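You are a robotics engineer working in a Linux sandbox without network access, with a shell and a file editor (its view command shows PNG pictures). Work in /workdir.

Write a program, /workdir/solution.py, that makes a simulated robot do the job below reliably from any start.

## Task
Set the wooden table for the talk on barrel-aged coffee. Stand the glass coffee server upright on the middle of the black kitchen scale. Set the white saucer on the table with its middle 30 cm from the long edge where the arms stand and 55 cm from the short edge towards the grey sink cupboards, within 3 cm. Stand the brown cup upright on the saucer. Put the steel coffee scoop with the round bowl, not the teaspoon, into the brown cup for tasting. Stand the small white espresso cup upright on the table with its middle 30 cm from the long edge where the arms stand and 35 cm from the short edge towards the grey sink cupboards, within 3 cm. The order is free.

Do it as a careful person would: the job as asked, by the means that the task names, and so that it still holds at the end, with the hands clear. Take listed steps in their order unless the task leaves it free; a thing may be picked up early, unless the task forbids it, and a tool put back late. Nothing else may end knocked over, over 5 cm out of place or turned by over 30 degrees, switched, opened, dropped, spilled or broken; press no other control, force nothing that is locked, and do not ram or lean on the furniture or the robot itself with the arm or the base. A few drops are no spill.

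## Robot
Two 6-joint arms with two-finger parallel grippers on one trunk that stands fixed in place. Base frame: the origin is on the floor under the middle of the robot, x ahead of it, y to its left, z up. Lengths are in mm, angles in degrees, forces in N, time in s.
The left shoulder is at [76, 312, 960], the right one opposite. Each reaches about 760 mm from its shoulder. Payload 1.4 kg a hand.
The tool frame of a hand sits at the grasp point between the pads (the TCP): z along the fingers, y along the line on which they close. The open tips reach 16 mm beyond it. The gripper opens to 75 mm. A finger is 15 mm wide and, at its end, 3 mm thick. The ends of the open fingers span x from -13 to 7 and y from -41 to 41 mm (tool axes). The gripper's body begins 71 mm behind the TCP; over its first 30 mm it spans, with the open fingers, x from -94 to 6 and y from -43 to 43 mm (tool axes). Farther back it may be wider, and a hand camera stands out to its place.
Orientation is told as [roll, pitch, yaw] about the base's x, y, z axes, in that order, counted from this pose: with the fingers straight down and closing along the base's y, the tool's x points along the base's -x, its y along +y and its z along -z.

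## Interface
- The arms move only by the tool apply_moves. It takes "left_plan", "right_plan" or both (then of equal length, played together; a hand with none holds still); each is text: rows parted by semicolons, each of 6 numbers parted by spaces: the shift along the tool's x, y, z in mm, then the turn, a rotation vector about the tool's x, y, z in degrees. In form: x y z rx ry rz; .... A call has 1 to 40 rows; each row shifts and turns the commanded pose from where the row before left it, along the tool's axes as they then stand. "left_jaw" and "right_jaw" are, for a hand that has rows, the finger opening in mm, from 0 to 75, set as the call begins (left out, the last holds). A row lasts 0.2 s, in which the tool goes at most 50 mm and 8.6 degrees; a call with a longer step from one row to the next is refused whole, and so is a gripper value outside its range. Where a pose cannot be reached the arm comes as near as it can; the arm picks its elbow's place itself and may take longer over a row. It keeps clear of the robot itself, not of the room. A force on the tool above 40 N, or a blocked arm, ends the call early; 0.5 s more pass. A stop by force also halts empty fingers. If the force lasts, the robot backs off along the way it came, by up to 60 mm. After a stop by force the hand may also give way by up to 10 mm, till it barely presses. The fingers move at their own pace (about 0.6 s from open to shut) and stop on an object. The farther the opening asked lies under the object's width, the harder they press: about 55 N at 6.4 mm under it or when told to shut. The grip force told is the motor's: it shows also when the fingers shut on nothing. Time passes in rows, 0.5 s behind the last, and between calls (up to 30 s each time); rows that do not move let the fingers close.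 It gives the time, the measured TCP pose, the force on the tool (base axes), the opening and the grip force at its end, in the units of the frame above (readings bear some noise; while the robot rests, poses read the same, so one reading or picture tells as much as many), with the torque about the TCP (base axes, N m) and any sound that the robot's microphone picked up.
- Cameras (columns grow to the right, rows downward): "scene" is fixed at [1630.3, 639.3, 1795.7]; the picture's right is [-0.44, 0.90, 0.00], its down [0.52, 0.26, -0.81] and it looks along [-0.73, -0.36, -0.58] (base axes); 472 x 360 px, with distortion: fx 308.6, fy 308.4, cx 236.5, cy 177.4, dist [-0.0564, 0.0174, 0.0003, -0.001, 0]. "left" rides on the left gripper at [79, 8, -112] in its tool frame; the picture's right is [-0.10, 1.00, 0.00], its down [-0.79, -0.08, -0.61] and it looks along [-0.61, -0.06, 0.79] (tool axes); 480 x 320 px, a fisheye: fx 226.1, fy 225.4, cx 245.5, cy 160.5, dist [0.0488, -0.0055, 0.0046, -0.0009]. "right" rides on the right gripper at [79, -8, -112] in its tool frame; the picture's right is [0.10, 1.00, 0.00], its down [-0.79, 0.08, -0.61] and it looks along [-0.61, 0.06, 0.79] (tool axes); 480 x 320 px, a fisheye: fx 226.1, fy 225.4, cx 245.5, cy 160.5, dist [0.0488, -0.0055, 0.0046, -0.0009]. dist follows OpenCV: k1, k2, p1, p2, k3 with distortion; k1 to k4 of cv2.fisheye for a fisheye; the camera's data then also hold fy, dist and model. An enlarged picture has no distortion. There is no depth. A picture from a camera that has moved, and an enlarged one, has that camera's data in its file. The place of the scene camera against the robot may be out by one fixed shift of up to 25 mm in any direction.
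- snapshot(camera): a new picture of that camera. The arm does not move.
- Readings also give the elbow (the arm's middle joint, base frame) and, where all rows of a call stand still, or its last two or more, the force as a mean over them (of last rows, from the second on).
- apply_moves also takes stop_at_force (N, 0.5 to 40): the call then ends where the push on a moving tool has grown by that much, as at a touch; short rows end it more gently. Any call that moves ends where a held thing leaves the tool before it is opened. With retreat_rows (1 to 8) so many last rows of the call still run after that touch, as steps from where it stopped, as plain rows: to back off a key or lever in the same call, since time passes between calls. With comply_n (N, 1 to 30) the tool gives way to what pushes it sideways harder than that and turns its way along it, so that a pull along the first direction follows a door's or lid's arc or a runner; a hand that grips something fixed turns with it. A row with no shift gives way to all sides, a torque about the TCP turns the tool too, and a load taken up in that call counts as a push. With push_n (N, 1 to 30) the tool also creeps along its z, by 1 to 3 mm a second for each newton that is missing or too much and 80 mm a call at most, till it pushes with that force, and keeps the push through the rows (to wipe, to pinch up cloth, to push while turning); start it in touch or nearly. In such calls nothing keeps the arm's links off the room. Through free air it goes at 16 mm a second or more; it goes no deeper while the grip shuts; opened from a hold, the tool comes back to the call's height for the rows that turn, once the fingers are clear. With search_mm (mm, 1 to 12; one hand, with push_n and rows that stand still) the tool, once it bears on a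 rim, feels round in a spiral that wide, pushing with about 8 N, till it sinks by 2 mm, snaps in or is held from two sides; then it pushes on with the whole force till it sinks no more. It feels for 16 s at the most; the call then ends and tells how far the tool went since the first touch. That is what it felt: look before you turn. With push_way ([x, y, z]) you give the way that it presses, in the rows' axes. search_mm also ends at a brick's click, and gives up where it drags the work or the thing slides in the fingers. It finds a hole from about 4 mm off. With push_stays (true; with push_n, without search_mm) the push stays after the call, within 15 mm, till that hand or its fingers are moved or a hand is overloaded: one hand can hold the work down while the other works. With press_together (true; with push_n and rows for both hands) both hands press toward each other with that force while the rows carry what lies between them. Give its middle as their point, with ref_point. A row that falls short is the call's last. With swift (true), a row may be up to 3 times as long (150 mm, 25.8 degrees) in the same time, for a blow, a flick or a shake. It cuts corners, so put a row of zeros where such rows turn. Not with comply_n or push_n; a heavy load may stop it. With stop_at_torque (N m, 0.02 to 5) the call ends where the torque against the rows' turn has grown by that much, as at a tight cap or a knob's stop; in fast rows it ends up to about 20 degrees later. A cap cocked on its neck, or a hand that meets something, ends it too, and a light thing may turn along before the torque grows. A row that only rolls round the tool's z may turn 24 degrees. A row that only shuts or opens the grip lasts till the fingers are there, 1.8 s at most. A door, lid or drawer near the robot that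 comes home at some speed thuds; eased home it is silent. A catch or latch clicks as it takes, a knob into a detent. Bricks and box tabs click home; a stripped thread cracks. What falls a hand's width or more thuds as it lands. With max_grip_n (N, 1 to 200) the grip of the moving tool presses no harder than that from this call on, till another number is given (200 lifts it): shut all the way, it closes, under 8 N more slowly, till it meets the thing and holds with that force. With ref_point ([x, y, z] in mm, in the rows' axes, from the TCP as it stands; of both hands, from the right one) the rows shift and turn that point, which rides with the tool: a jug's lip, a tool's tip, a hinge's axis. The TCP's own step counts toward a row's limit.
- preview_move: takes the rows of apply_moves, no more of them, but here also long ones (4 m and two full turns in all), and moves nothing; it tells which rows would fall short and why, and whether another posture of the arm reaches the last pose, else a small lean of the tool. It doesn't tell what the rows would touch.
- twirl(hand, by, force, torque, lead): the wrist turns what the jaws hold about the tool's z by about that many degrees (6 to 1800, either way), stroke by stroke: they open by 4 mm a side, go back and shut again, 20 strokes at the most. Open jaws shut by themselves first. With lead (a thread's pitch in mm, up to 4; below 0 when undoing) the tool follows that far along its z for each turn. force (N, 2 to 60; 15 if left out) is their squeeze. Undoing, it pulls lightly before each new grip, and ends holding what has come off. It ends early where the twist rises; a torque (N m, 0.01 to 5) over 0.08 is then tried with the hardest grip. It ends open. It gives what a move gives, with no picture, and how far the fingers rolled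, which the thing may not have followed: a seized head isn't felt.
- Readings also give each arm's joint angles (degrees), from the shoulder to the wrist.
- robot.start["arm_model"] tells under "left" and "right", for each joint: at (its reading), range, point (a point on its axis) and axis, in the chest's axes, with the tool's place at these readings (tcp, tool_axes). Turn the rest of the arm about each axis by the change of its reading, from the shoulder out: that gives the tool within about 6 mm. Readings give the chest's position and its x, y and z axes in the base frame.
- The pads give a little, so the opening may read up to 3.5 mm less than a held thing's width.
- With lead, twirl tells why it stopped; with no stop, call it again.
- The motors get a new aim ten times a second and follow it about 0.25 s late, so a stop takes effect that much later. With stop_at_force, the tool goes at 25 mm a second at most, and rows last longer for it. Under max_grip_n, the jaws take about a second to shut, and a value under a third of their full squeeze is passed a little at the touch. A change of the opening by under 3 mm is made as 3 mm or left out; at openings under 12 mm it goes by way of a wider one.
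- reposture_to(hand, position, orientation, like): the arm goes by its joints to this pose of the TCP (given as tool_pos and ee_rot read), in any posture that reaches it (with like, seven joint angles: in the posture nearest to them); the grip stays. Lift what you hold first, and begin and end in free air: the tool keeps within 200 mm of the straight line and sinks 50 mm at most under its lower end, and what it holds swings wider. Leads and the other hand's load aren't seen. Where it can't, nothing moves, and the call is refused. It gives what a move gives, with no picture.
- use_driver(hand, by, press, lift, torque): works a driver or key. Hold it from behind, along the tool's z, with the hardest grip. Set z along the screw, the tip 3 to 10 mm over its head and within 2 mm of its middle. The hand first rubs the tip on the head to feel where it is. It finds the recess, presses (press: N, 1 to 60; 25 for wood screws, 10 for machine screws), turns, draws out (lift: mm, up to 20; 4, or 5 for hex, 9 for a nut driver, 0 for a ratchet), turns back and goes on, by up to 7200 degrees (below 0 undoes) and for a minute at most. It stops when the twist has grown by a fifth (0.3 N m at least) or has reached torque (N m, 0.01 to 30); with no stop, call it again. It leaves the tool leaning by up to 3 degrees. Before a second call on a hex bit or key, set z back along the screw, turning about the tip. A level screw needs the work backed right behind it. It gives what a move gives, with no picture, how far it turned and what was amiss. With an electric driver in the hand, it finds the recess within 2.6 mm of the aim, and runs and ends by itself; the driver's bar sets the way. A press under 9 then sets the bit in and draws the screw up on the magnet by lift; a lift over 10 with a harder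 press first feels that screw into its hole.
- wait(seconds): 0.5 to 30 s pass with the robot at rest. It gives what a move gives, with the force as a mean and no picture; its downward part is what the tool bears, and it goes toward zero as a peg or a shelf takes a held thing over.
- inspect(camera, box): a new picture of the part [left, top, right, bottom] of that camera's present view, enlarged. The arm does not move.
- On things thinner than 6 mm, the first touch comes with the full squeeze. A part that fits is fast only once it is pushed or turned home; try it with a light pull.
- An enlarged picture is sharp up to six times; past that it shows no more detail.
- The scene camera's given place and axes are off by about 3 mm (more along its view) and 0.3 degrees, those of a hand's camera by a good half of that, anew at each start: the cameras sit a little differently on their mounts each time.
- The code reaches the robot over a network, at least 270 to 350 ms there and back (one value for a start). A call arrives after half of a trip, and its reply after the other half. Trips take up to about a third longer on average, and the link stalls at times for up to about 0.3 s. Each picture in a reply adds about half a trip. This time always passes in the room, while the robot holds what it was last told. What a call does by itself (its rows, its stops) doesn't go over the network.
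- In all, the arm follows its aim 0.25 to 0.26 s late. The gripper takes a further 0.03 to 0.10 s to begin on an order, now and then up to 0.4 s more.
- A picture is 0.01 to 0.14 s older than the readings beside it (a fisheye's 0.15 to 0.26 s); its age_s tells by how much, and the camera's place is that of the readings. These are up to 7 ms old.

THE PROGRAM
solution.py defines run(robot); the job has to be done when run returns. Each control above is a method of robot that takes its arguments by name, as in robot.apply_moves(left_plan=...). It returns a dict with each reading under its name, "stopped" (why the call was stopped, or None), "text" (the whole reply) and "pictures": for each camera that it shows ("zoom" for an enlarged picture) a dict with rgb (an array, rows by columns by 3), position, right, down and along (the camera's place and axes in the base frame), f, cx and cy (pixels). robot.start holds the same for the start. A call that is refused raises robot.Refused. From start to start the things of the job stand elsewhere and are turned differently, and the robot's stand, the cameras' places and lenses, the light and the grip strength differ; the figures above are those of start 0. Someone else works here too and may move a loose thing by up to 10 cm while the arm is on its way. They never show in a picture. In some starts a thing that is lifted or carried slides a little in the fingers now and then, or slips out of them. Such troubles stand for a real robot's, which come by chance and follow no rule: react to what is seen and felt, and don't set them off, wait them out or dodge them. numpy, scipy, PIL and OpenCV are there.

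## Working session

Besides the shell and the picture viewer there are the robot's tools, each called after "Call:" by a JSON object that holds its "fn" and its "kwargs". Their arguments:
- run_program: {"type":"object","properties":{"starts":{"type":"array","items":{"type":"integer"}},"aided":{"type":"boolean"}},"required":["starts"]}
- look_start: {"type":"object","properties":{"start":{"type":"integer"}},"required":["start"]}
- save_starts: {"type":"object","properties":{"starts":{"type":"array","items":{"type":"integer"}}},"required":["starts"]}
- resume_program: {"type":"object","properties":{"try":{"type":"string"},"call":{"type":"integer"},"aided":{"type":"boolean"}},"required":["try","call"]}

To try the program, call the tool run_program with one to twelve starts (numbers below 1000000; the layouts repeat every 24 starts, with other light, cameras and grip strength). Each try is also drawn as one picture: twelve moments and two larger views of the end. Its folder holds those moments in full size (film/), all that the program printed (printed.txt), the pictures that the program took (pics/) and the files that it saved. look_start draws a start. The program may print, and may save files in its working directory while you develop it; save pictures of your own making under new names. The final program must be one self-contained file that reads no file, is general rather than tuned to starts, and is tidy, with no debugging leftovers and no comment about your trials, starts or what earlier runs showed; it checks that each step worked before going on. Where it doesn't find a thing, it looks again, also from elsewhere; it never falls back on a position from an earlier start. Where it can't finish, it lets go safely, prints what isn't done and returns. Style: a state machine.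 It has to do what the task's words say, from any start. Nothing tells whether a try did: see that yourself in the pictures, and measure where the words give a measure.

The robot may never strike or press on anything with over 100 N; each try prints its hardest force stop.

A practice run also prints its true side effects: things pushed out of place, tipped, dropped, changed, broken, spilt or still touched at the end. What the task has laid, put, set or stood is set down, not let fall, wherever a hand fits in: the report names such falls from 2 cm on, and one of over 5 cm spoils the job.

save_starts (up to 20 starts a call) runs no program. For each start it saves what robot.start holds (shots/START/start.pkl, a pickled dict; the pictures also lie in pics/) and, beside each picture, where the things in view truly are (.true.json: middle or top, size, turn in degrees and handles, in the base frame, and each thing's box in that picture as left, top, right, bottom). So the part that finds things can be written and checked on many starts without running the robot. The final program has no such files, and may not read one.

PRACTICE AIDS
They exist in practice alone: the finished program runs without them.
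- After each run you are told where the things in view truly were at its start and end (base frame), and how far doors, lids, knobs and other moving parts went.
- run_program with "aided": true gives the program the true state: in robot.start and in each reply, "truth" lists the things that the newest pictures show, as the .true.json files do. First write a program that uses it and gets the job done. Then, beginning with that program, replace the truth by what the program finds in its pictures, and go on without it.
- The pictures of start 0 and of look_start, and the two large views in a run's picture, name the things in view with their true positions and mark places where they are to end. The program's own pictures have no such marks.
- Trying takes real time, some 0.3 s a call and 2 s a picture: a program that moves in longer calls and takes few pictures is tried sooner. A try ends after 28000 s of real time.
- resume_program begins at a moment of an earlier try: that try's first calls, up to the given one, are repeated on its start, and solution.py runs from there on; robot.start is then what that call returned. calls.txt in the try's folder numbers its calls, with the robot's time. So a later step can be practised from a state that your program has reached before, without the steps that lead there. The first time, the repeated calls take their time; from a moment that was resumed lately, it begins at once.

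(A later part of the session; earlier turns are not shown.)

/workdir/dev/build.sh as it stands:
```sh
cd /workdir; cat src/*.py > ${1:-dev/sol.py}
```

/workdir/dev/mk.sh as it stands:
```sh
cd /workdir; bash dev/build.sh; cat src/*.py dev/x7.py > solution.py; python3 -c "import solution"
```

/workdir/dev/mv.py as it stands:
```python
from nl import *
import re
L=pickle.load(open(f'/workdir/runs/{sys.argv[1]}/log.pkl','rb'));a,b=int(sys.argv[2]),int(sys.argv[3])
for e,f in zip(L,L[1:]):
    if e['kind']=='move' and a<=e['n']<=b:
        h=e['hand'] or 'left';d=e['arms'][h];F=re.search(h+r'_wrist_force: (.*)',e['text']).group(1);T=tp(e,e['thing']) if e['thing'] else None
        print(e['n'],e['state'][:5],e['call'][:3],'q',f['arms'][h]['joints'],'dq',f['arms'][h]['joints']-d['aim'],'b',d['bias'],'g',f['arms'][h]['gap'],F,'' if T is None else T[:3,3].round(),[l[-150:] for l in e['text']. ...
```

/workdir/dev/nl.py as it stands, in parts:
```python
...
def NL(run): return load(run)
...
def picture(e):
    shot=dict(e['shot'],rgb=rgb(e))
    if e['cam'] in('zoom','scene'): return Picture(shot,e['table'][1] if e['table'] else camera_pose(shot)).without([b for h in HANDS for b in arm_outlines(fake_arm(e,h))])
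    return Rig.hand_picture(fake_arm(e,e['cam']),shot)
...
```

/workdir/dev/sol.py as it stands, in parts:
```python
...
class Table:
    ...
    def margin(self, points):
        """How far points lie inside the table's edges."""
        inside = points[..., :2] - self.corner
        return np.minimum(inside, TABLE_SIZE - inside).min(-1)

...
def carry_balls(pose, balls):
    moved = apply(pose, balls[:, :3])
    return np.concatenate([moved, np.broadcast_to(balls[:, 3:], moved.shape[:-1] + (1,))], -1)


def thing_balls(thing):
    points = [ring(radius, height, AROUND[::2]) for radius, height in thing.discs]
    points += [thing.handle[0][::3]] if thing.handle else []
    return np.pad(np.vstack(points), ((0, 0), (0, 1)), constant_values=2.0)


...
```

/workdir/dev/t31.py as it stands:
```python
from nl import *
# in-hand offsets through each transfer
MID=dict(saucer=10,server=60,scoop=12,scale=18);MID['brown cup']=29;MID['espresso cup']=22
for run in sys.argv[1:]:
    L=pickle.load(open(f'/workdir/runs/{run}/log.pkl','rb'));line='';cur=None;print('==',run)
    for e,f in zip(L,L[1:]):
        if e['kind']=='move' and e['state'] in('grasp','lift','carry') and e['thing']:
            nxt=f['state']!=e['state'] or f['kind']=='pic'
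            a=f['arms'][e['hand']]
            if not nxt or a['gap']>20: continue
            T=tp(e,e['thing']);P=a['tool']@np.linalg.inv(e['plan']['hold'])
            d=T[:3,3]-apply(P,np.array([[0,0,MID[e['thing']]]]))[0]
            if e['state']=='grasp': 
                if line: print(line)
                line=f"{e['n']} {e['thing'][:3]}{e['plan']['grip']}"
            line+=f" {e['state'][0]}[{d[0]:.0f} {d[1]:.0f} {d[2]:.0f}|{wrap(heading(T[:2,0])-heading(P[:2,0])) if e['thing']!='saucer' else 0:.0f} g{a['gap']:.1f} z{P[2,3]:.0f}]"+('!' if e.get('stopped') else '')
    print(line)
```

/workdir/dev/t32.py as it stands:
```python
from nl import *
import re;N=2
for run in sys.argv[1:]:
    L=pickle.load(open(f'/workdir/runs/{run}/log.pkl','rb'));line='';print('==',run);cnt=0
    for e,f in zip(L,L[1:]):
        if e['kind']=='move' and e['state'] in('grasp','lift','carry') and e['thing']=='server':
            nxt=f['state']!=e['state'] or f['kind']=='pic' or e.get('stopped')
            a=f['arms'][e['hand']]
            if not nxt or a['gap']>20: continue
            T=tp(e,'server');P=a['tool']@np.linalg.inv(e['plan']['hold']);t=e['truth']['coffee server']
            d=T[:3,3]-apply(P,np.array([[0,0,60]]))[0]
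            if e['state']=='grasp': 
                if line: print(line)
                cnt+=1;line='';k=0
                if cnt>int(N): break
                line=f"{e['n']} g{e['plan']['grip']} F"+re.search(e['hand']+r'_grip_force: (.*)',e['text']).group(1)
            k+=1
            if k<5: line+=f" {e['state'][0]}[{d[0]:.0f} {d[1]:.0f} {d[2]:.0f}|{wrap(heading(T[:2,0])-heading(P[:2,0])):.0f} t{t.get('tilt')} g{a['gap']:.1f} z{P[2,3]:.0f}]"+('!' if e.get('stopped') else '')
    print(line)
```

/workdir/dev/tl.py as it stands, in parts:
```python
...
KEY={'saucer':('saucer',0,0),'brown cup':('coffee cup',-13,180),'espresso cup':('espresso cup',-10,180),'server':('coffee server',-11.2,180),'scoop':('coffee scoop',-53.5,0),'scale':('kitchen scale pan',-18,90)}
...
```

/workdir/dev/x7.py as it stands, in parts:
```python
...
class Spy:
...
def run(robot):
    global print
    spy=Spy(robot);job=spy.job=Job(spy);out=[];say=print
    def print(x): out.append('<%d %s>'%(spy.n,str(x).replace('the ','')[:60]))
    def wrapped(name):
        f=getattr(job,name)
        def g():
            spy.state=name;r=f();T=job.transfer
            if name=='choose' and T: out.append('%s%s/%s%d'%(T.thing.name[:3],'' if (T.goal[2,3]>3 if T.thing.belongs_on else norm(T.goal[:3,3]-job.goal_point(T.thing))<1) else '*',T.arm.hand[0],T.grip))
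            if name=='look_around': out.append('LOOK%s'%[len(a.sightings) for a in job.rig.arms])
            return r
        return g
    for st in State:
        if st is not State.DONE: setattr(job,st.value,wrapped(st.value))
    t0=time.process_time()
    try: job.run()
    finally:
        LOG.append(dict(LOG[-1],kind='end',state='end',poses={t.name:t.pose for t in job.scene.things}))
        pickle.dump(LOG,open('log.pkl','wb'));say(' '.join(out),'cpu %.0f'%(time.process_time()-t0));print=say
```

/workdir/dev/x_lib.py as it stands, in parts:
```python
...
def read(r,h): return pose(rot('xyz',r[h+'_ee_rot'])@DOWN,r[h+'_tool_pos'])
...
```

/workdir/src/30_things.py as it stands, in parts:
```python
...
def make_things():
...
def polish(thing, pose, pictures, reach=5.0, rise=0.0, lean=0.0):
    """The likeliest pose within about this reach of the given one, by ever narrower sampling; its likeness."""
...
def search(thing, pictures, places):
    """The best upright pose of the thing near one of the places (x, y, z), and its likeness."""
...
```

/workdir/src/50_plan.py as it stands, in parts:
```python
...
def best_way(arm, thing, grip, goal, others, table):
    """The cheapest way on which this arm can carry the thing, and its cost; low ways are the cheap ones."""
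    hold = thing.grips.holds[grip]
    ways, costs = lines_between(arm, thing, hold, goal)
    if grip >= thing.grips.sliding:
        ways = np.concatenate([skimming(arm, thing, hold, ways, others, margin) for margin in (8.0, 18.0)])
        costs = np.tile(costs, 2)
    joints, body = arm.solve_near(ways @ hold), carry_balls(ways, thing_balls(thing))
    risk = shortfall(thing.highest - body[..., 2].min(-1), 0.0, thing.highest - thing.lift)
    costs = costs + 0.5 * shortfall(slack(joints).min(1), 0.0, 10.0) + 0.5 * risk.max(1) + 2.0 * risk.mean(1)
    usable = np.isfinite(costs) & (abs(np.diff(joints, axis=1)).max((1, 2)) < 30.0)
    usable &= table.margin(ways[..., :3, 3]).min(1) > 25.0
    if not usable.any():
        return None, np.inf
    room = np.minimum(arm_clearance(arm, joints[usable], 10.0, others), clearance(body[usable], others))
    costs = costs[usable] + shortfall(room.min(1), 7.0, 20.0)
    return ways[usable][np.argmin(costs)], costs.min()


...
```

```bash
cd /workdir; python3 - <<'E'
f='src/50_plan.py';s=open(f).read()
s=s.replace("table.margin(ways[..., :3, 3]).min(1) > 25.0","table.margin(ways[..., :3, 3]).min(1) > min(25.0, table.margin(thing.place) - 10.0)")
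open(f,'w').write(s)
E
bash dev/mk.sh; cd dev; python3 mock.py none 5 7 9 | cut -c1-200; (python3 mock.py pick $(seq 24 47) > a.txt 2>&1 & python3 mock.py place $(seq 48 71) > b.txt 2>&1; wait); grep -c OK a.txt b.txt; cat a.txt b.txt | grep -v "OK " | cut -c1-240; grep BACK b.txt | head -8 | cut -c1-240
```

```text
5 None OK  esp/r147(0.0,h13) ser/l9(1.9,h43) sau/l5(0.1,h17) bro/l173(0.4,h39) sco/l3(1.0,h100) 7s
7 None OK  esp/r107(0.2,h13) ser/l15(2.3,h42) sau/r24(0.3,h20) bro/r35(0.4,h39) sco*/l7(1.3,h17) sco/r10(0.9,h100) 6s
9 None OK  esp/r81(0.0,h13) ser*/l6(1.6,h0) ser/l19(1.0,h43) sau/l10(0.2,h17) bro/r142(0.3,h39) sco/l2(1.4,h103) 5s
a.txt:23
b.txt:22
not done: the scoop is not in its place
2 26 FAIL esp/r3(0.0,h13) ser/l9(1.5,h42) sau/l42(0.6,h17) bro/l134(0.2,h39) sco/l6(2.7,h100) !sco 8s
not done: the saucer is not in its place
not done: the scoop is not in its place
5 53 FAIL esp/r147(0.0,h13) ser/l9(1.9,h43) sau/l5(0.1,h17) bro/l173(0.4,h39) sco/l3(1.0,h100) !sau BACK19 11s
not done: the saucer is not in its place
not done: the scoop is not in its place
7 55 FAIL esp/r107(0.2,h13) ser/l15(2.3,h42) sau/r24(0.3,h20) bro/r35(0.4,h39) sco*/l7(1.3,h17) sco/r10(0.9,h100) !sau BACK13 8s
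0 48 OK  esp/l146(0.0,h13) ser/l21(2.1,h42) !sca BACK12 ser/l21(2.5,h46) bro*/l128(0.7,h17) sau/l45(0.3,h20) bro/l2(0.2,h39) sco/l8(0.5,h96) 12s
1 49 OK  esp/r57(0.0,h13) ser/l11(1.1,h43) !sca BACK8 ser/l11(1.4,h43) sau/l11(0.3,h17) bro/r93(0.2,h39) sco/l2(1.5,h103) 8s
2 50 OK  esp/r3(0.0,h13) ser/l9(1.5,h42) sau/l42(0.6,h17) bro/l134(0.2,h39) sco/l6(2.7,h100) !sau BACK16 bro*/l124(3.9,h39) sau/l61(0.0,h17) bro/l146(0.2,h39) sco/l6(2.7,h100) 11s
3 51 OK  esp/r33(0.0,h13) ser*/l6(1.6,h0) ser/l19(1.3,h46) sau/l9(0.0,h17) bro/l143(0.4,h39) !sau BACK3 bro*/r200(0.4,h17) sau/l12(0.0,h17) bro/l29(0.4,h39) sco/l3(1.5,h100) 8s
4 52 OK  esp/r21(0.0,h13) ser/l19(1.4,h43) sau/l91(0.3,h17) bro/r88(0.3,h39) sco/l1(1.2,h103) !sau BACK18 bro*/r189(3.6,h39) sau/l93(0.0,h17) bro/r88(0.3,h39) sco/l1(1.2,h103) 14s
5 53 FAIL esp/r147(0.0,h13) ser/l9(1.9,h43) sau/l5(0.1,h17) bro/l173(0.4,h39) sco/l3(1.0,h100) !sau BACK19 11s
6 54 OK  esp/r183(0.0,h13) ser/l11(1.0,h42) !sca BACK1 ser/l11(1.3,h42) sau/l83(0.0,h17) bro/l185(0.4,h39) sco/l8(0.7,h100) 8s
7 55 FAIL esp/r107(0.2,h13) ser/l15(2.3,h42) sau/r24(0.3,h20) bro/r35(0.4,h39) sco*/l7(1.3,h17) sco/r10(0.9,h100) !sau BACK13 8s
```

```bash
cd /workdir; sed -i "s/say(' '.join(out),/say(' '.join(out)[:420],/" dev/x7.py; bash dev/mk.sh
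```

```text
(no output)
```

Call:
{"fn": "run_program", "kwargs": {"starts": [26,27,28,29,30,31,38,39,40,41,42,43], "aided": true}}

```text
start 26: the program ran to its end; ended at 849 s after 511 calls; force stops 0; side effects: none; picture: runs/015_start26/film.png
truly, at the start (base frame, mm): coffee server middle [387.0, 324.0, 960.0], turned -2.0 degrees; kitchen scale pan top [638.0, 484.0, 918.0], turned -90.0 degrees; saucer middle [680.0, 216.0, 910.0], turned -156.0 degrees; tasting table top [800.0, 225.0, 900.0], turned -90.0 degrees; coffee cup middle [368.0, 149.0, 929.0], turned 64.0 degrees; espresso cup middle [509.0, -73.0, 922.0], turned -95.0 degrees; coffee scoop middle [423.0, 648.0, 912.0], turned 124.0 degrees; server lid middle [398.0, 324.0, 1017.0], turned -2.0 degrees
truly, at the end (base frame, mm): coffee server middle [634.0, 498.0, 978.0], turned -51.0 degrees; saucer middle [595.0, 177.0, 910.0], turned 153.0 degrees; tasting table top [800.0, 225.0, 900.0], turned -90.0 degrees; coffee cup middle [595.0, 165.0, 935.0], turned 65.0 degrees; espresso cup middle [609.0, -16.0, 922.0], turned -102.0 degrees; coffee scoop middle [581.0, 146.0, 961.0], turned -125.0 degrees
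truly, parts that move: kitchen scale tare button slides from 0 (shut) to 2 (open) mm: -0 at the start, -0 to -0 on the way, -0 at the end
LOOK[4, 4] esp/r3 ser/l10 <106 server has slipped in fingers> LOOK[8, 7] ser/l7 <192 set_down: stopped in row 7 (left hand): arm was blocked; com> LOOK[12, 11] sau/l0 bro/l134 ser/l11 <343 grasp: server is not in fingers> LOOK[16, 15] ser/l9 sco*/l5 sco/l2 cpu 137

start 27: the program ran to its end; ended at 519 s after 334 calls; force stops 0; side effects: none; picture: runs/015_start27/film.png
truly, at the start (base frame, mm): coffee server middle [521.0, 87.0, 960.0], turned 179.0 degrees; kitchen scale pan top [688.0, 305.0, 918.0], turned -90.0 degrees; saucer middle [723.0, 7.0, 910.0], turned -70.0 degrees; tasting table top [850.0, 75.0, 900.0], turned -90.0 degrees; coffee cup middle [462.0, -67.0, 929.0], turned 170.0 degrees; espresso cup middle [492.0, -367.0, 922.0], turned -4.0 degrees; coffee scoop middle [480.0, 297.0, 912.0], turned -48.0 degrees; kitchen scale tare button middle [584.0, 250.0, 919.0], slid to -0.0 (shut 0.0, open 2.0); server lid middle [510.0, 87.0, 1017.0], turned 179.0 degrees; kitchen scale middle [670.0, 305.0, 909.0], turned -90.0 degrees
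truly, at the end (base frame, mm): coffee server middle [691.0, 288.0, 978.0], turned 92.0 degrees; kitchen scale pan top [688.0, 305.0, 918.0], turned -90.0 degrees; saucer middle [649.0, 26.0, 910.0], turned -70.0 degrees; tasting table top [850.0, 75.0, 900.0], turned -90.0 degrees; coffee cup middle [665.0, 15.0, 935.0], turned 175.0 degrees; espresso cup middle [647.0, -178.0, 922.0], turned 0.0 degrees; coffee scoop middle [670.0, 42.0, 959.0], turned 64.0 degrees
truly, parts that move: kitchen scale tare button slides from 0 (shut) to 2 (open) mm: -0 at the start, -0 to -0 on the way, -0 at the end
LOOK[4, 4] esp/r21 ser*/l6 ser/l19 sau/l87 bro/l155 sco/l3 cpu 62

start 28: the program ran to its end; ended at 458 s after 282 calls; force stops 0; side effects: none; picture: runs/015_start28/film.png
truly, at the start (base frame, mm): coffee server middle [416.0, 98.0, 960.0], turned -4.0 degrees; kitchen scale pan top [644.0, 270.0, 918.0], turned -90.0 degrees; saucer middle [667.0, 69.0, 910.0], turned 8.0 degrees; tasting table top [850.0, -25.0, 900.0], turned -90.0 degrees; coffee cup middle [435.0, -61.0, 929.0], turned 157.0 degrees; espresso cup middle [506.0, -285.0, 922.0], turned -19.0 degrees; coffee scoop middle [404.0, 272.0, 912.0], turned 117.0 degrees; server lid middle [427.0, 97.0, 1017.0], turned -4.0 degrees; kitchen scale middle [626.0, 270.0, 909.0], turned -90.0 degrees
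truly, at the end (base frame, mm): coffee server middle [628.0, 265.0, 978.0], turned 42.0 degrees; saucer middle [650.0, -69.0, 910.0], turned -37.0 degrees; tasting table top [850.0, -25.0, 900.0], turned -90.0 degrees; coffee cup middle [661.0, -77.0, 935.0], turned 158.0 degrees; espresso cup middle [644.0, -273.0, 922.0], turned -13.0 degrees; coffee scoop middle [617.0, -77.0, 960.0], turned 179.0 degrees
truly, parts that move: kitchen scale tare button slides from 0 (shut) to 2 (open) mm: -0 at the start, -0 to -0 on the way, -0 at the end
LOOK[4, 4] esp/r8 ser/l19 sau/l93 bro/r76 sco/l1 cpu 59

start 29: the program ran to its end; ended at 444 s after 272 calls; force stops 0; side effects: none; picture: runs/015_start29/film.png
truly, at the start (base frame, mm): coffee server middle [449.0, 249.0, 960.0], turned -139.0 degrees; kitchen scale pan top [688.0, 430.0, 918.0], turned -90.0 degrees; saucer middle [707.0, 231.0, 910.0], turned -16.0 degrees; tasting table top [850.0, 75.0, 900.0], turned -90.0 degrees; coffee cup middle [409.0, -28.0, 929.0], turned 11.0 degrees; espresso cup middle [510.0, -269.0, 922.0], turned 86.0 degrees; coffee scoop middle [400.0, 486.0, 912.0], turned 47.0 degrees; server lid middle [441.0, 242.0, 1017.0], turned -138.0 degrees
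truly, at the end (base frame, mm): coffee server middle [681.0, 438.0, 978.0], turned -56.0 degrees; kitchen scale pan top [688.0, 430.0, 918.0], turned -90.0 degrees; saucer middle [644.0, 25.0, 910.0], turned -68.0 degrees; tasting table top [850.0, 75.0, 900.0], turned -90.0 degrees; coffee cup middle [639.0, 23.0, 935.0], turned 25.0 degrees; espresso cup middle [647.0, -187.0, 922.0], turned 84.0 degrees; coffee scoop middle [635.0, 2.0, 959.0], turned -127.0 degrees
truly, parts that move: kitchen scale tare button slides from 0 (shut) to 2 (open) mm: -0 at the start, -0 to -0 on the way, -0 at the end
LOOK[4, 4] esp/r147 ser/l9 sau/l2 bro/l137 sco/l3 cpu 49

start 30: the program ran to its end; ended at 677 s after 403 calls; force stops 0; side effects: none; picture: runs/015_start30/film.png
truly, at the start (base frame, mm): coffee server middle [500.0, 119.0, 960.0], turned -90.0 degrees; kitchen scale pan top [688.0, 288.0, 918.0], turned -90.0 degrees; saucer middle [711.0, -18.0, 910.0], turned 23.0 degrees; tasting table top [850.0, 75.0, 900.0], turned -90.0 degrees; coffee cup middle [440.0, -91.0, 929.0], turned -3.0 degrees; espresso cup middle [610.0, -315.0, 922.0], turned 53.0 degrees; coffee scoop middle [469.0, 379.0, 912.0], turned 132.0 degrees; server lid middle [500.0, 108.0, 1017.0], turned -90.0 degrees; kitchen scale middle [670.0, 288.0, 909.0], turned -90.0 degrees
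truly, at the end (base frame, mm): coffee server middle [691.0, 299.0, 978.0], turned -103.0 degrees; saucer middle [650.0, 33.0, 910.0], turned 22.0 degrees; tasting table top [850.0, 75.0, 900.0], turned -90.0 degrees; coffee cup middle [643.0, 34.0, 935.0], turned 1.0 degrees; espresso cup middle [646.0, -181.0, 922.0], turned 45.0 degrees; coffee scoop middle [655.0, 65.0, 959.0], turned 98.0 degrees
truly, parts that move: kitchen scale tare button slides from 0 (shut) to 2 (open) mm: -0 at the start, -0 to -0 on the way, -0 at the end
LOOK[4, 4] esp/r171 ser/l11 <116 scale has been moved> LOOK[8, 8] ser/l11 sau/l89 bro/l161 sco/l1 LOOK[10, 10] cpu 102

start 31: the program ran to its end; ended at 1670 s after 922 calls; force stops 0; side effects: none; picture: runs/015_start31/film.png
truly, at the start (base frame, mm): coffee server middle [525.0, -143.0, 960.0], turned 1.0 degrees; kitchen scale pan top [738.0, 89.0, 918.0], turned -90.0 degrees; saucer middle [827.0, -166.0, 910.0], turned -78.0 degrees; tasting table top [900.0, -175.0, 900.0], turned -90.0 degrees; coffee cup middle [526.0, -296.0, 929.0], turned -5.0 degrees; espresso cup middle [538.0, -520.0, 922.0], turned -104.0 degrees; coffee scoop middle [443.0, 81.0, 912.0], turned 58.0 degrees; server lid middle [536.0, -143.0, 1017.0], turned 1.0 degrees; kitchen scale tare button middle [634.0, 34.0, 919.0], slid to -0.0 (shut 0.0, open 2.0)
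truly, at the end (base frame, mm): coffee server middle [721.0, 79.0, 978.0], turned 41.0 degrees; kitchen scale pan top [738.0, 89.0, 918.0], turned -90.0 degrees; saucer middle [703.0, -229.0, 910.0], turned -131.0 degrees; tasting table top [900.0, -175.0, 900.0], turned -90.0 degrees; coffee cup middle [695.0, -232.0, 935.0], turned -2.0 degrees; espresso cup middle [708.0, -418.0, 922.0], turned -103.0 degrees; coffee scoop middle [690.0, -259.0, 960.0], turned -134.0 degrees
truly, parts that move: kitchen scale tare button slides from 0 (shut) to 2 (open) mm: -0 at the start, -0 to -0 on the way, -0 at the end
LOOK[3, 4] esp/r107 ser/l15 <115 server has slipped in fingers> LOOK[7, 8] ser/l19 <203 set_down: stopped in row 1 (left hand): arm was blocked; com> sau/r4 bro/r11 sco*/l7 sco/r10 <358 scoop is not before hand> LOOK[11, 10] sco*/l1 ser/l17 <450 lift: stopped in row 1 (left hand): arm was blocked; command> <453 lift: stopped in row 5 (left hand): arm was blocked; command> LOOK[13, 12] ser/l19 <510 watch: stopped in r cpu 211

start 38: the program ran to its end; ended at 599 s after 382 calls; force stops 0; side effects: none; picture: runs/015_start38/film.png
truly, at the start (base frame, mm): coffee server middle [493.0, 76.0, 960.0], turned -147.0 degrees; kitchen scale pan top [738.0, 259.0, 918.0], turned -90.0 degrees; saucer middle [783.0, -17.0, 910.0], turned 96.0 degrees; tasting table top [900.0, -75.0, 900.0], turned -90.0 degrees; coffee cup middle [531.0, -97.0, 929.0], turned 10.0 degrees; espresso cup middle [516.0, -232.0, 922.0], turned 86.0 degrees; coffee scoop middle [455.0, 288.0, 912.0], turned -101.0 degrees; server lid middle [484.0, 70.0, 1017.0], turned -147.0 degrees; kitchen scale middle [720.0, 259.0, 909.0], turned -90.0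 degrees
truly, at the end (base frame, mm): coffee server middle [731.0, 271.0, 978.0], turned -54.0 degrees; saucer middle [698.0, -130.0, 910.0], turned 126.0 degrees; tasting table top [900.0, -75.0, 900.0], turned -90.0 degrees; coffee cup middle [685.0, -136.0, 935.0], turned 9.0 degrees; espresso cup middle [698.0, -340.0, 922.0], turned 81.0 degrees; coffee scoop middle [664.0, -145.0, 961.0], turned -178.0 degrees
truly, parts that move: kitchen scale tare button slides from 0 (shut) to 2 (open) mm: -0 at the start, -0 to -0 on the way, -0 at the end
LOOK[4, 4] esp/r136 ser/l9 sau*/l89 sau/r5 bro/r11 sco/l2 <301 scoop is not before hand> LOOK[6, 7] sco/l2 cpu 71

start 39: the program ran to its end; ended at 573 s after 342 calls; force stops 0; side effects: none; picture: runs/015_start39/film.png
truly, at the start (base frame, mm): coffee server middle [370.0, 268.0, 960.0], turned -29.0 degrees; kitchen scale pan top [610.0, 420.0, 918.0], turned -90.0 degrees; saucer middle [683.0, 179.0, 910.0], turned 0.0 degrees; tasting table top [800.0, 125.0, 900.0], turned -90.0 degrees; coffee cup middle [391.0, 53.0, 929.0], turned 139.0 degrees; espresso cup middle [362.0, -257.0, 922.0], turned 108.0 degrees; coffee scoop middle [371.0, 502.0, 912.0], turned -120.0 degrees; server lid middle [380.0, 263.0, 1017.0], turned -29.0 degrees; kitchen scale tare button middle [506.0, 365.0, 919.0], slid to -0.0 (shut 0.0, open 2.0); kitchen scale middle [592.0, 420.0, 909.0], turned -90.0 degrees
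truly, at the end (base frame, mm): coffee server middle [601.0, 426.0, 978.0], turned -49.0 degrees; saucer middle [606.0, 78.0, 910.0], turned -39.0 degrees; tasting table top [800.0, 125.0, 900.0], turned -90.0 degrees; coffee cup middle [620.0, 64.0, 935.0], turned 140.0 degrees; espresso cup middle [611.0, -135.0, 922.0], turned 105.0 degrees; coffee scoop middle [586.0, 53.0, 959.0], turned -148.0 degrees
truly, parts that move: kitchen scale tare button slides from 0 (shut) to 2 (open) mm: -0 at the start, -0 to -0 on the way, -0 at the end
LOOK[4, 4] esp/r146 ser/l11 sau/l94 <148 watch: saucer is not in fingers> LOOK[8, 8] sau/l92 bro/l165 sco/l8 LOOK[11, 12] cpu 84

start 40: the program ran to its end; ended at 1789 s after 999 calls; force stops 0; side effects: none; picture: runs/015_start40/film.png
truly, at the start (base frame, mm): coffee server middle [451.0, -11.0, 960.0], turned 170.0 degrees; kitchen scale pan top [688.0, 186.0, 918.0], turned -90.0 degrees; saucer middle [750.0, -55.0, 910.0], turned 16.0 degrees; tasting table top [850.0, -25.0, 900.0], turned -90.0 degrees; coffee cup middle [401.0, -181.0, 929.0], turned -78.0 degrees; espresso cup middle [551.0, -317.0, 922.0], turned -46.0 degrees; coffee scoop middle [411.0, 189.0, 912.0], turned -141.0 degrees; kitchen scale tare button middle [584.0, 131.0, 919.0], slid to -0.0 (shut 0.0, open 2.0); server lid middle [440.0, -9.0, 1017.0], turned 170.0 degrees; kitchen scale middle [670.0, 186.0, 909.0], turned -90.0 degrees
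truly, at the end (base frame, mm): coffee server middle [684.0, 173.0, 978.0], turned 68.0 degrees; saucer middle [645.0, -76.0, 910.0], turned 9.0 degrees; tasting table top [850.0, -25.0, 900.0], turned -90.0 degrees; coffee cup middle [642.0, -64.0, 935.0], turned -97.0 degrees; espresso cup middle [644.0, -268.0, 922.0], turned -54.0 degrees; coffee scoop middle [631.0, -107.0, 959.0], turned -117.0 degrees
truly, parts that move: kitchen scale tare button slides from 0 (shut) to 2 (open) mm: -0 at the start, -0 to -0 on the way, -0 at the end
LOOK[3, 4] esp/r57 ser*/r19 ser/l19 <162 scoop has been moved> LOOK[7, 8] ser/l19 <229 scale has been moved> LOOK[10, 10] ser/l19 <272 scale has been moved> LOOK[13, 12] ser/l19 sau/l94 <368 scale has been moved> <368 server has been moved> LOOK[17, 16] sau/l93 bro/r94 <469 scale has been moved> LOOK[19, 18] bro/r94 <525 brown cup has slipped in fingers> LOOK[21, 20] bro/r94 <593 scale has been moved> <593 server has cpu 229

start 41: the program ran to its end; ended at 473 s after 331 calls; force stops 0; side effects: none; picture: runs/015_start41/film.png
truly, at the start (base frame, mm): coffee server middle [450.0, 421.0, 960.0], turned -90.0 degrees; kitchen scale pan top [638.0, 590.0, 918.0], turned -90.0 degrees; saucer middle [746.0, 347.0, 910.0], turned 37.0 degrees; tasting table top [800.0, 225.0, 900.0], turned -90.0 degrees; coffee cup middle [395.0, 207.0, 929.0], turned -69.0 degrees; espresso cup middle [345.0, 4.0, 922.0], turned -74.0 degrees; coffee scoop middle [390.0, 576.0, 912.0], turned 46.0 degrees; server lid middle [450.0, 410.0, 1017.0], turned -90.0 degrees
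truly, at the end (base frame, mm): coffee server middle [629.0, 588.0, 978.0], turned -6.0 degrees; saucer middle [599.0, 172.0, 910.0], turned 53.0 degrees; tasting table top [800.0, 225.0, 900.0], turned -90.0 degrees; coffee cup middle [599.0, 177.0, 935.0], turned -62.0 degrees; espresso cup middle [606.0, -13.0, 922.0], turned -77.0 degrees; coffee scoop middle [611.0, 136.0, 959.0], turned -84.0 degrees; kitchen scale tare button middle [534.0, 535.0, 919.0], slid to -0.0 (shut 0.0, open 2.0)
truly, parts that move: kitchen scale tare button slides from 0 (shut) to 2 (open) mm: -0 at the start, -0 to -0 on the way, -0 at the end
LOOK[4, 4] esp/r3 sau/l9 bro/l44 ser/l13 sco/l3 cpu 72

start 42: the program ran to its end; ended at 771 s after 504 calls; force stops 0; side effects: none; picture: runs/015_start42/film.png
truly, at the start (base frame, mm): coffee server middle [446.0, 307.0, 960.0], turned 175.0 degrees; kitchen scale pan top [638.0, 485.0, 918.0], turned -90.0 degrees; saucer middle [703.0, 217.0, 910.0], turned 108.0 degrees; tasting table top [800.0, 225.0, 900.0], turned -90.0 degrees; coffee cup middle [390.0, 151.0, 929.0], turned -31.0 degrees; espresso cup middle [349.0, -153.0, 922.0], turned 23.0 degrees; coffee scoop middle [458.0, 625.0, 912.0], turned 83.0 degrees; server lid middle [435.0, 308.0, 1017.0], turned 175.0 degrees; kitchen scale tare button middle [534.0, 430.0, 919.0], slid to -0.0 (shut 0.0, open 2.0)
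truly, at the end (base frame, mm): coffee server middle [623.0, 497.0, 978.0], turned -59.0 degrees; saucer middle [592.0, 173.0, 910.0], turned 79.0 degrees; tasting table top [800.0, 225.0, 900.0], turned -90.0 degrees; coffee cup middle [586.0, 178.0, 935.0], turned -24.0 degrees; espresso cup middle [588.0, -31.0, 922.0], turned 17.0 degrees; coffee scoop middle [611.0, 142.0, 960.0], turned -81.0 degrees; kitchen scale tare button middle [534.0, 430.0, 919.0], slid to -0.0 (shut 0.0, open 2.0)
truly, parts that move: kitchen scale tare button slides from 0 (shut) to 2 (open) mm: -0 at the start, -0 to -0 on the way, -0 at the end
LOOK[4, 4] esp/r9 ser*/l5 <123 carry: stopped in row 8 (left hand): held thing left tool; c> LOOK[8, 7] ser*/l6 ser/l11 sau/l90 bro/l170 sco*/l5 sco/l3 LOOK[12, 11] cpu 112

start 43: the program ran to its end; ended at 458 s after 289 calls; force stops 0; side effects: none; picture: runs/015_start43/film.png
truly, at the start (base frame, mm): coffee server middle [421.0, -20.0, 960.0], turned 88.0 degrees; kitchen scale pan top [638.0, 163.0, 918.0], turned -90.0 degrees; saucer middle [685.0, -143.0, 910.0], turned -11.0 degrees; tasting table top [800.0, -75.0, 900.0], turned -90.0 degrees; coffee cup middle [434.0, -248.0, 929.0], turned -100.0 degrees; espresso cup middle [544.0, -407.0, 922.0], turned -80.0 degrees; coffee scoop middle [444.0, 193.0, 912.0], turned 71.0 degrees; server lid middle [421.0, -9.0, 1017.0], turned 88.0 degrees; kitchen scale middle [620.0, 163.0, 909.0], turned -90.0 degrees
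truly, at the end (base frame, mm): coffee server middle [628.0, 162.0, 978.0], turned -1.0 degrees; kitchen scale pan top [638.0, 163.0, 918.0], turned -90.0 degrees; saucer middle [599.0, -125.0, 910.0], turned -11.0 degrees; tasting table top [800.0, -75.0, 900.0], turned -90.0 degrees; coffee cup middle [605.0, -116.0, 935.0], turned -93.0 degrees; espresso cup middle [602.0, -318.0, 922.0], turned -86.0 degrees; coffee scoop middle [569.0, -138.0, 961.0], turned 177.0 degrees
truly, parts that move: kitchen scale tare button slides from 0 (shut) to 2 (open) mm: -0 at the start, -0 to -0 on the way, -0 at the end
LOOK[4, 4] esp/r2 ser/l19 sau/l88 bro/r117 sco/l2 cpu 66
```

```bash
cd /workdir/dev; sed -i "s/e\['state'\] in('grasp','lift','carry')/e['state'] in('grasp','lift','carry','watch')/" t31.py t32.py; cat > t39.py <<'E'
from nl import *
import re
# server transfers: per stretch gap, tilt, true hang, measured hang and score
for run in sys.argv[2:]:
    L=NL(run);line='';name=sys.argv[1];tname=KEY[name][0];print('==',run)
    for e,f in zip(L,L[1:]):
        if e['thing']!=name: continue
        if e['state']=='grasp' and f['state']!='grasp':
            if line: print(line)
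            line=f"{e['n']} g{e['plan']['grip']} F{re.search(e['hand']+r'_grip_force: (.*)',e['text']).group(1) if 'text' in e else ''} {f['arms'][e['hand']]['gap']}"
        if e['kind']=='pic' and e['state']=='watch' and e['cam']!='zoom':
            th=[t for t in make_things() if t.name==name][0];th.seated={};th.pose=e['poses'][name];t=e['truth'][tname]
            pose,score=polish(th,th.pose,[picture(e)],4.,rise=5.,lean=4.);low=carry_balls(np.array([th.pose,pose]),thing_balls(th))[...,2].min(-1)
            R=52 if name=='server' else 24;tl=np.radians(t.get('tilt',0));true=t['centre'][2]-900-(59.5 if name=='server' else 29.3)*np.cos(tl)-(R+(11 if name=='server' else 0))*np.sin(tl)
            line+=f" [z{th.pose[2,3]:.0f} g{e['arms'][e['hand']]['gap']:.1f} t{t.get('tilt',0)} T{true:.0f} M{low[1]-2:.0f} h{low[0]-low[1]:.0f} s{score:.1f}]"
    print(line)
E
python3 t39.py server 015_start{26,27,28,29,30,31,38,39,40,41,42,43} | cut -c1-330
```

```text
== 015_start26
99 g10 F57.8 11.7 [z22 g11.5 t2 T21 M16 h6 s1.0]
160 g7 F57.5 11.2 [z20 g11.0 t2 T15 M17 h2 s1.0] [z46 g11.0 t2 T41 M46 h-1 s1.0] [z41 g11.0 t3 T36 M42 h-0 s1.0] [z42 g11.0 t3 T34 M40 h2 s1.0] [z44 g11.0 t3 T36 M45 h-1 s1.0]
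343 g11 F42.3 0.0
391 g9 F57.9 11.0
== 015_start27
102 g6 F52.0 9.3
145 g19 F51.8 11.3 [z13 g11.3 t1 T9 M8 h5 s1.0] [z32 g11.3 t2 T28 M26 h5 s0.9] [z44 g11.3 t2 T41 M38 h5 s1.0] [z48 g11.3 t2 T44 M44 h3 s0.9] [z41 g11.3 t2 T37 M37 h4 s0.9]
== 015_start28
89 g19 F50.0 11.3 [z24 g11.3 t4 T13 M18 h5 s0.9] [z20 g11.3 t5 T9 M15 h5 s1.0] [z41 g11.3 t4 T30 M40 h1 s0.9] [z43 g11.3 t5 T32 M38 h4 s1.0] [z44 g11.3 t5 T31 M37 h7 s0.9]
== 015_start29
91 g9 F59.5 11.4 [z23 g11.4 t1 T18 M23 h-0 s1.0] [z28 g11.4 t1 T24 M28 h-1 s1.0] [z42 g11.4 t2 T37 M41 h0 s1.1] [z45 g11.4 t2 T37 M46 h-2 s1.1] [z43 g11.4 t2 T34 M44 h-1 s1.0]
== 015_start30
93 g11 F53.5 11.5 [z21 g10.9 t5 T7 M16 h4 s1.0] [z30 g10.9 t3 T19 M27 h2 s1.0] [z32 g10.9 t4 T20 M29 h3 s1.1] [z41 g10.9 t4 T30 M39 h2 s1.1] [z41 g10.9 t4 T29 M34 h6 s1.0]
173 g11 F53.0 11.8 [z24 g11.8 t2 T17 M24 h-1 s1.1] [z40 g11.8 t2 T34 M40 h-1 s1.1] [z58 g11.8 t1 T55 M60 h-3 s1.0]
== 015_start31
108 g15 F53.4 11.4 [z18 g10.6 t6 T-1 M10 h7 s0.8]
174 g19 F52.8 11.4 [z18 g11.2 t5 T4 M17 h1 s0.9] [z19 g11.2 t4 T6 M18 h1 s0.9] [z43 g11.2 t3 T32 M43 h0 s1.0] [z44 g11.2 t4 T32 M43 h1 s0.9]
446 g17 F53.5 11.2
504 g19 F52.8 11.7
565 g18 F52.7 11.4 [z40 g11.2 t4 T29 M38 h1 s0.9]
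627 g20 F52.8 11.0 [z36 g11.0 t6 T18 M31 h3 s0.8]
698 g20 F53.4 11.0 [z38 g11.0 t7 T18 M35 h3 s0.8]
768 g15 F52.6 11.0
827 g21 F53.2 11.8
== 015_start38
101 g9 F55.1 11.3 [z19 g11.3 t2 T14 M17 h2 s0.9] [z31 g11.3 t2 T24 M26 h4 s1.0] [z30 g11.3 t2 T22 M27 h2 s1.0] [z43 g11.3 t3 T34 M40 h2 s1.0] [z42 g11.3 t3 T32 M39 h2 s1.0]
== 015_start39
91 g11 F53.6 11.6 [z18 g11.6 t2 T15 M17 h0 s1.1] [z22 g11.6 t1 T19 M22 h0 s1.0] [z40 g11.6 t1 T38 M41 h-1 s1.0] [z43 g11.6 t1 T39 M42 h0 s1.0] [z43 g11.6 t1 T39 M43 h-0 s1.0]
== 015_start40
100 g19 F54.0 11.6
145 g19 F53.8 11.6 [z17 g11.6 t1 T10 M13 h4 s0.9] [z28 g11.6 t1 T23 M25 h3 s0.9] [z38 g11.6 t1 T32 M36 h1 s0.9] [z42 g11.6 t2 T35 M39 h3 s0.9]
216 g19 F53.9 11.6 [z12 g11.6 t1 T4 M12 h-1 s0.9] [z53 g11.6 t2 T43 M49 h3 s1.0] [z28 g11.6 t2 T18 M25 h2 s0.9]
312 g19 F54.0 11.6 [z21 g11.6 t1 T14 M19 h2 s0.9] [z36 g11.6 t1 T29 M35 h1 s0.9] [z30 g11.3 t2 T19 M26 h3 s0.9]
727 g19 F53.9 11.6
900 g19 F54.4 11.6
== 015_start41
221 g13 F54.7 11.5 [z18 g11.5 t7 T2 M8 h10 s0.9] [z29 g11.5 t9 T9 M21 h6 s0.9] [z35 g11.5 t8 T15 M28 h6 s0.9] [z40 g11.5 t9 T19 M32 h7 s0.9] [z43 g11.5 t9 T22 M35 h7 s0.9] [z40 g11.5 t10 T18 M30 h9 s0.9]
== 015_start42
120 g5 F56.9 8.6
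171 g6 F57.2 9.2
214 g11 F57.1 11.2 [z23 g11.0 t4 T12 M18 h5 s1.0] [z18 g11.0 t4 T7 M14 h4 s1.1] [z43 g11.0 t4 T30 M37 h4 s1.0] [z44 g11.0 t4 T30 M40 h4 s1.0]
== 015_start43
97 g19 F55.8 12.0 [z16 g12.0 t4 T7 M17 h-1 s0.9] [z17 g12.0 t5 T7 M17 h-1 s0.9] [z30 g12.0 t5 T20 M31 h-2 s0.9] [z46 g12.0 t5 T35 M46 h-1 s0.9] [z37 g12.0 t6 T26 M38 h-1 s0.9]
```

```bash
cd /workdir/dev; python3 mv.py 015_start26 97 108 | cut -c1-200; python3 mv.py 015_start26 186 198 | cut -c1-260; echo; python3 mv.py 015_start31 196 210 | cut -c1-260;  python3 mv.py 015_start31 443 458 | cut -c1-260
```

```text
98 grasp app q [-21.4  -2.8  33.   65.9  61.6 -88.4] dq [0.  0.3 0.2 0.2 0.1 0.2] b [-0.1 -0.1  0.1  0.3  0.6 -0.3] g 11.7 [1.3, -1.4, -0.8] [398. 333.  61.] []
99 grasp app q [-21.4  -2.8  33.   65.9  61.6 -88.4] dq [0.  0.3 0.2 0.2 0.1 0.2] b [-0.1 -0.1  0.1  0.3  0.6 -0.3] g 11.7 [0.4, -0.3, -0.3] [398. 333.  61.] []
100 lift app q [-21.5  -3.2  33.2  65.5  61.9 -88.8] dq [-0.1 -0.1  0.4 -0.2  0.4 -0.2] b [-0.1 -0.1  0.1  0.3  0.6 -0.3] g 11.5 [1.3, -2.6, -4.7] [397. 335.  61.] []
101 lift app q [-21.5  -3.2  29.2  71.8  61.9 -90.5] dq [ 0.1  0.1  1.1 -0.7  0.5  0.3] b [-0.1 -0.1  0.1  0.3  0.6 -0.3] g 11.5 [-0.3, 1.4, -7.6] [395. 338.  78.] []
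102 lift app q [-21.7  -3.2  28.1  73.1  61.9 -91.4] dq [-0.1  0.1 -0.   0.6  0.5 -0.6] b [-0.2 -0.2 -0.7  0.8  0.2 -0.6] g 11.5 [-0.9, 2.8, -8.1] [396. 337.  83.] []
105 watch app q [-21.6  -3.2  28.   73.1  61.8 -91.4] dq [-0.   0.1 -0.1  0.6  0.4 -0.6] b [-0.  -0.2 -0.7  0.4 -0.2 -0.1] g 11.5 [-1.2, 1.6, -7.8] [397. 337.  84.] []
106 carry app q [-12.6  -5.1  29.8  35.4  56.7 -49.5] dq [-0.2  0.3 -0.9  0.9 -0.2 -0.9] b [-0.  -0.2 -0.7  0.4 -0.2 -0.1] g 10.6 [4.2, -3.0, -3.9] [468. 350.  82.] []
107 lift app q [-12.5  -5.1  29.8  35.2  56.6 -49.5] dq [-0.1  0.3 -0.9  0.7 -0.3 -0.9] b [-0.  -0.2 -0.7  0.4 -0.2 -0.1] g 10.6 [0.4, -0.8, -5.7] [469. 350.  82.] []
108 lift app q [-12.4  -5.   30.9  33.1  56.6 -49.3] dq [ 0.   0.  -1.2  0.4 -0.3 -0.7] b [-0.  -0.2 -0.7  0.4 -0.2 -0.1] g 10.6 [0.1, -1.9, -3.1] [470. 350.  79.] []
187 set_d app q [24.7 24.8  6.7 -8.6 -1.7  5.4] dq [ 0.4  0.  -0.8 -0.7 -0.6 -0.1] b [ 0.3  0.5 -0.9 -0.3 -0.2  0.6] g 11.0 [1.4, 0.6, -3.4] [642. 493.  79.] []
188 set_d app q [24.5 24.8  3.8 -3.4 -1.5  5.5] dq [ 0.2  1.6  0.3 -1.2 -0.4 -0. ] b [ 0.3  0.5 -0.9 -0.3 -0.2  0.6] g 11.0 [-1.5, -0.7, -8.8] [640. 493.  81.] []
189 set_d app q [25.1 21.1  8.1 -3.7 -1.9  5.7] dq [ 0.2  2.1 -1.2  0.2 -0.2 -0.1] b [ 0.3  0.5 -0.9 -0.3 -0.2  0.6] g 11.0 [11.2, 4.3, -4.9] [623. 489.  83.] []
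190 set_d app q [25.  19.4  8.7 -3.9 -1.8  6. ] dq [ 0.1  0.4 -0.6 -0.  -0.1  0.2] b [ 0.1 -1.1  0.  -0.4 -0.1  0.7] g 11.0 [7.5, 3.0, -6.7] [621. 489.  96.] []
191 set_d app q [25.  19.7 12.8 -7.6 -1.5  6.1] dq [ 0.1 -1.1 -0.5  2.1  0.2  0.3] b [ 0.1 -1.1  0.  -0.4 -0.1  0.7] g 11.0 [-0.9, 0.4, -1.1] [616. 487.  79.] ['stopped in row 7 (left hand): the arm was blocked; the commanded pose is now the measured one']
192 set_d rep q [25.1 19.7 12.8 -7.6 -1.5  6.1] dq [0.1 0.  0.  0.  0.  0. ] b [0. 0. 0. 0. 0. 0.] g 11.0 [1.6, 0.5, -0.5] [616. 487.  79.] []
193 let_g app q [25.  19.7 12.8 -7.7 -1.3  6. ] dq [ 0.   0.   0.  -0.1  0.2 -0.1] b [0. 0. 0. 0. 0. 0.] g 25.9 [0.7, -0.6, 0.3] [615. 487.  78.] []
194 let_g app q [25.  19.7 12.8 -7.7 -1.3  6. ] dq [ 0.   0.   0.  -0.1  0.2 -0.1] b [0. 0. 0. 0. 0. 0.] g 25.9 [0.0, 0.2, -0.3] [615. 487.  78.] []
195 let_g app q [25.  19.7 12.8 -7.6 -1.3  6. ] dq [ 0.   0.3  0.6 -0.9  0.2 -0.1] b [0. 0. 0. 0. 0. 0.] g 25.9 [-2.8, -0.9, -2.6] [615. 487.  78.] []
196 let_g app q [24.9  9.9 20.4 -5.5 -1.3  6. ] dq [ 0.   0.8 -0.3 -0.6  0.1 -0. ] b [0. 0. 0. 0. 0. 0.] g 25.9 [3.6, 2.7, 0.8] [615. 487.  78.] []
197 back_ app q [24.9  2.8 20.6 -5.  -1.2  6.1] dq [ 0.   0.7 -0.1 -0.1  0.2  0.1] b [0. 0. 0. 0. 0. 0.] g 25.9 [2.8, 1.4, -1.5] [615. 487.  78.] []
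198 park app q [ 74.5 -29.8  29.9  50.3   0.3  -0.4] dq [-0.5  0.2 -0.1  0.3  0.3 -0.4] b [0. 0. 0. 0. 0. 0.] g 25.9 [2.3, 0.9, 2.3]  []

196 set_d app q [-19.4  50.8 -34.6   3.1 -13.5  -5.4] dq [ 0.1  0.2 -1.  -1.9  0.2  0.2] b [ 0.1 -0.1  0.6 -0.7  0.3 -0.4] g 11.2 [11.5, -3.5, -2.3] [739.  91.  80.] []
197 set_d app q [-19.5  50.6 -33.6   2.9 -13.4  -4.8] dq [-0.  -0.   0.  -2.1  0.3  0.8] b [ 0.1 -0.1  0.6 -0.7  0.3 -0.4] g 11.2 [-0.5, -0.2, -0.2] [738.  90.  79.] []
199 set_d app q [-19.5  50.4 -33.6   2.5 -13.3  -4.6] dq [-0.  -0.2  0.  -2.5  0.4  1. ] b [ 0.1 -0.1  0.6 -0.7  0.3 -0.4] g 11.0 [8.6, -3.6, -3.2] [738.  90.  80.] []
200 set_d app q [-19.6  50.4 -37.5   9.1 -13.2  -5.2] dq [-0.1 -0.1  2.  -1.9  0.5  0.4] b [ 0.1 -0.1  0.6 -0.7  0.3 -0.4] g 11.0 [-5.6, 2.2, -8.0] [732.  92.  85.] []
201 set_d app q [-19.5  49.2 -34.7   7.5 -13.3  -5.3] dq [-0.1  1.7 -0.5 -1.1  0.4  0.2] b [ 0.1 -0.1  0.6 -0.7  0.3 -0.4] g 11.0 [10.7, -3.7, -3.6] [728.  93.  81.] []
202 set_d app q [-19.5  48.2 -33.5   9.  -13.4  -5.3] dq [-0.1  0.7  0.7  0.4  0.3  0.2] b [ 0.2 -1.5  1.   0.2 -0.  -0.6] g 11.0 [-1.8, 0.2, 0.5] [722.  96.  82.] ['stopped in row 1 (left hand): the arm was blocked; the commanded pose is now the measured one'
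203 set_d rep q [-19.6  48.2 -33.5   9.1 -13.4  -5.2] dq [-0.1  0.   0.   0.1  0.   0.1] b [0. 0. 0. 0. 0. 0.] g 11.0 [-2.9, 1.5, -0.7] [722.  95.  82.] []
204 let_g app q [-19.6  48.2 -33.5   9.1 -13.5  -5.2] dq [-0.1  0.   0.   0.1 -0.1  0.1] b [0. 0. 0. 0. 0. 0.] g 26.1 [-3.5, 1.2, -1.3] [719.  95.  78.] []
205 let_g app q [-19.6  48.2 -33.5   9.1 -13.5  -5.2] dq [-0.1  0.   0.   0.1 -0.1  0.1] b [0. 0. 0. 0. 0. 0.] g 26.1 [-4.0, 0.9, -0.6] [719.  95.  78.] []
206 let_g app q [-19.5  48.2 -34.2   9.8 -13.5  -5.2] dq [ 0.   0.   0.2 -0.1 -0.1  0.1] b [0. 0. 0. 0. 0. 0.] g 26.1 [-8.1, 1.5, -2.4] [719.  95.  78.] []
207 let_g app q [-18.5  36.8 -18.4   6.5 -14.2  -5.1] dq [-0.3  1.  -0.9  1.   0.4 -0.3] b [0. 0. 0. 0. 0. 0.] g 26.1 [6.6, -2.6, 1.0] [719.  95.  78.] []
208 back_ app q [-18.4  29.6 -17.7   5.8 -14.2  -5. ] dq [-0.2  0.8 -0.2  0.3  0.4 -0.2] b [0. 0. 0. 0. 0. 0.] g 26.1 [7.1, -3.1, 1.5] [719.  95.  78.] []
209 park app q [ 74.8 -29.7  29.7  50.1   0.2  -0. ] dq [-0.2  0.3 -0.3  0.1  0.2 -0. ] b [0. 0. 0. 0. 0. 0.] g 26.1 [1.6, 0.7, 2.8]  []
445 grasp app q [-22.9  45.7 -26.4   2.1   0.1  -9.8] dq [-0.   0.  -0.3 -0.6  0.7  0.9] b [ 0.   0.6 -0.7  0.6 -0.2  0.1] g 11.4 [-5.6, 2.1, -0.5] [720.  96.  80.] []
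446 grasp app q [-22.9  45.7 -26.4   2.1   0.1  -9.7] dq [-0.   0.  -0.3 -0.6  0.7  1. ] b [ 0.   0.6 -0.7  0.6 -0.2  0.1] g 11.2 [-5.0, 1.7, -0.7] [720.  96.  80.] []
447 lift app q [-22.8  45.6 -26.4   1.6   0.1  -9.4] dq [ 0.1 -0.1 -0.3 -1.1  0.7  1.3] b [ 0.   0.6 -0.7  0.6 -0.2  0.1] g 11.2 [-10.4, 3.4, -7.1] [721.  96.  80.] []
448 lift app q [-23.1  47.6 -33.8   9.1   0.9 -11. ] dq [ 0.3  0.3  0.8 -0.5 -0.7  0.6] b [ 0.   0.6 -0.7  0.6 -0.2  0.1] g 11.2 [-6.7, 2.9, -8.5] [722.  96.  85.] []
449 lift app q [-23.3  48.2 -35.2  12.4   0.9 -11.5] dq [ 0.1  0.9 -0.6  2.8 -0.7  0.1] b [-0.3  0.4 -1.3  1.   0.4 -0.4] g 11.4 [0.2, 0.7, -0.7] [715.  95.  82.] ['stopped in row 1 (left hand): the arm was blocked; the commanded pose is now the measured one']
450 lift rep q [-23.2  48.2 -35.1  12.4   0.9 -11.5] dq [0.1 0.  0.1 0.  0.  0. ] b [0. 0. 0. 0. 0. 0.] g 11.4 [5.0, -2.3, 1.2] [715.  95.  82.] []
451 lift app q [-23.2  48.  -35.3  12.2   1.  -11.3] dq [ 0.1 -0.2 -0.1 -0.2  0.1  0.2] b [0. 0. 0. 0. 0. 0.] g 11.4 [7.6, -3.7, -3.9] [715.  95.  82.] []
452 lift app q [-23.3  48.2 -34.8  11.9   0.8 -11.5] dq [ 0.1  0.9 -0.2  2.3 -0.8  0.1] b [0. 0. 0. 0. 0. 0.] g 11.4 [-1.7, -0.2, 0.0] [715.  94.  81.] ['stopped in row 5 (left hand): the arm was blocked; the commanded pose is now the measured one']
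453 lift rep q [-23.4  48.2 -34.9  12.    0.8 -11.3] dq [-0.1  0.  -0.1  0.1  0.   0.2] b [0. 0. 0. 0. 0. 0.] g 11.4 [-6.2, 2.4, -2.0] [716.  94.  81.] []
454 set_d app q [-23.7  45.4 -23.3  -3.2   1.8  -9.7] dq [-0.3 -0.8 -1.2 -1.5  1.   1.6] b [0. 0. 0. 0. 0. 0.] g 11.2 [5.0, -3.2, 4.7] [717.  93.  79.] []
455 set_d app q [-23.7  45.4 -23.3  -3.2   1.8  -9.7] dq [-0.3 -0.8 -1.2 -1.5  1.   1.6] b [0. 0. 0. 0. 0. 0.] g 11.2 [4.7, -2.9, 4.1] [717.  93.  79.] []
456 let_g app q [-23.7  45.5 -23.   -2.9   1.4 -10.6] dq [-0.3 -0.7 -0.9 -1.2  0.6  0.7] b [0. 0. 0. 0. 0. 0.] g 26.1 [0.2, -0.5, 2.4] [717.  92.  78.] []
457 let_g app q [-23.7  45.4 -23.   -2.8   1.4 -10.7] dq [-0.3 -0.8 -0.9 -1.1  0.6  0.6] b [0. 0. 0. 0. 0. 0.] g 26.1 [-0.3, -1.3, 1.9] [717.  92.  78.] []
458 let_g app q [-23.7  45.4 -23.   -2.4   1.1 -10.7] dq [-0.3 -0.6 -0.3 -1.4  0.3  0.6] b [0. 0. 0. 0. 0. 0.] g 26.1 [-2.1, 0.3, -0.4] [717.  92.  78.] []
```

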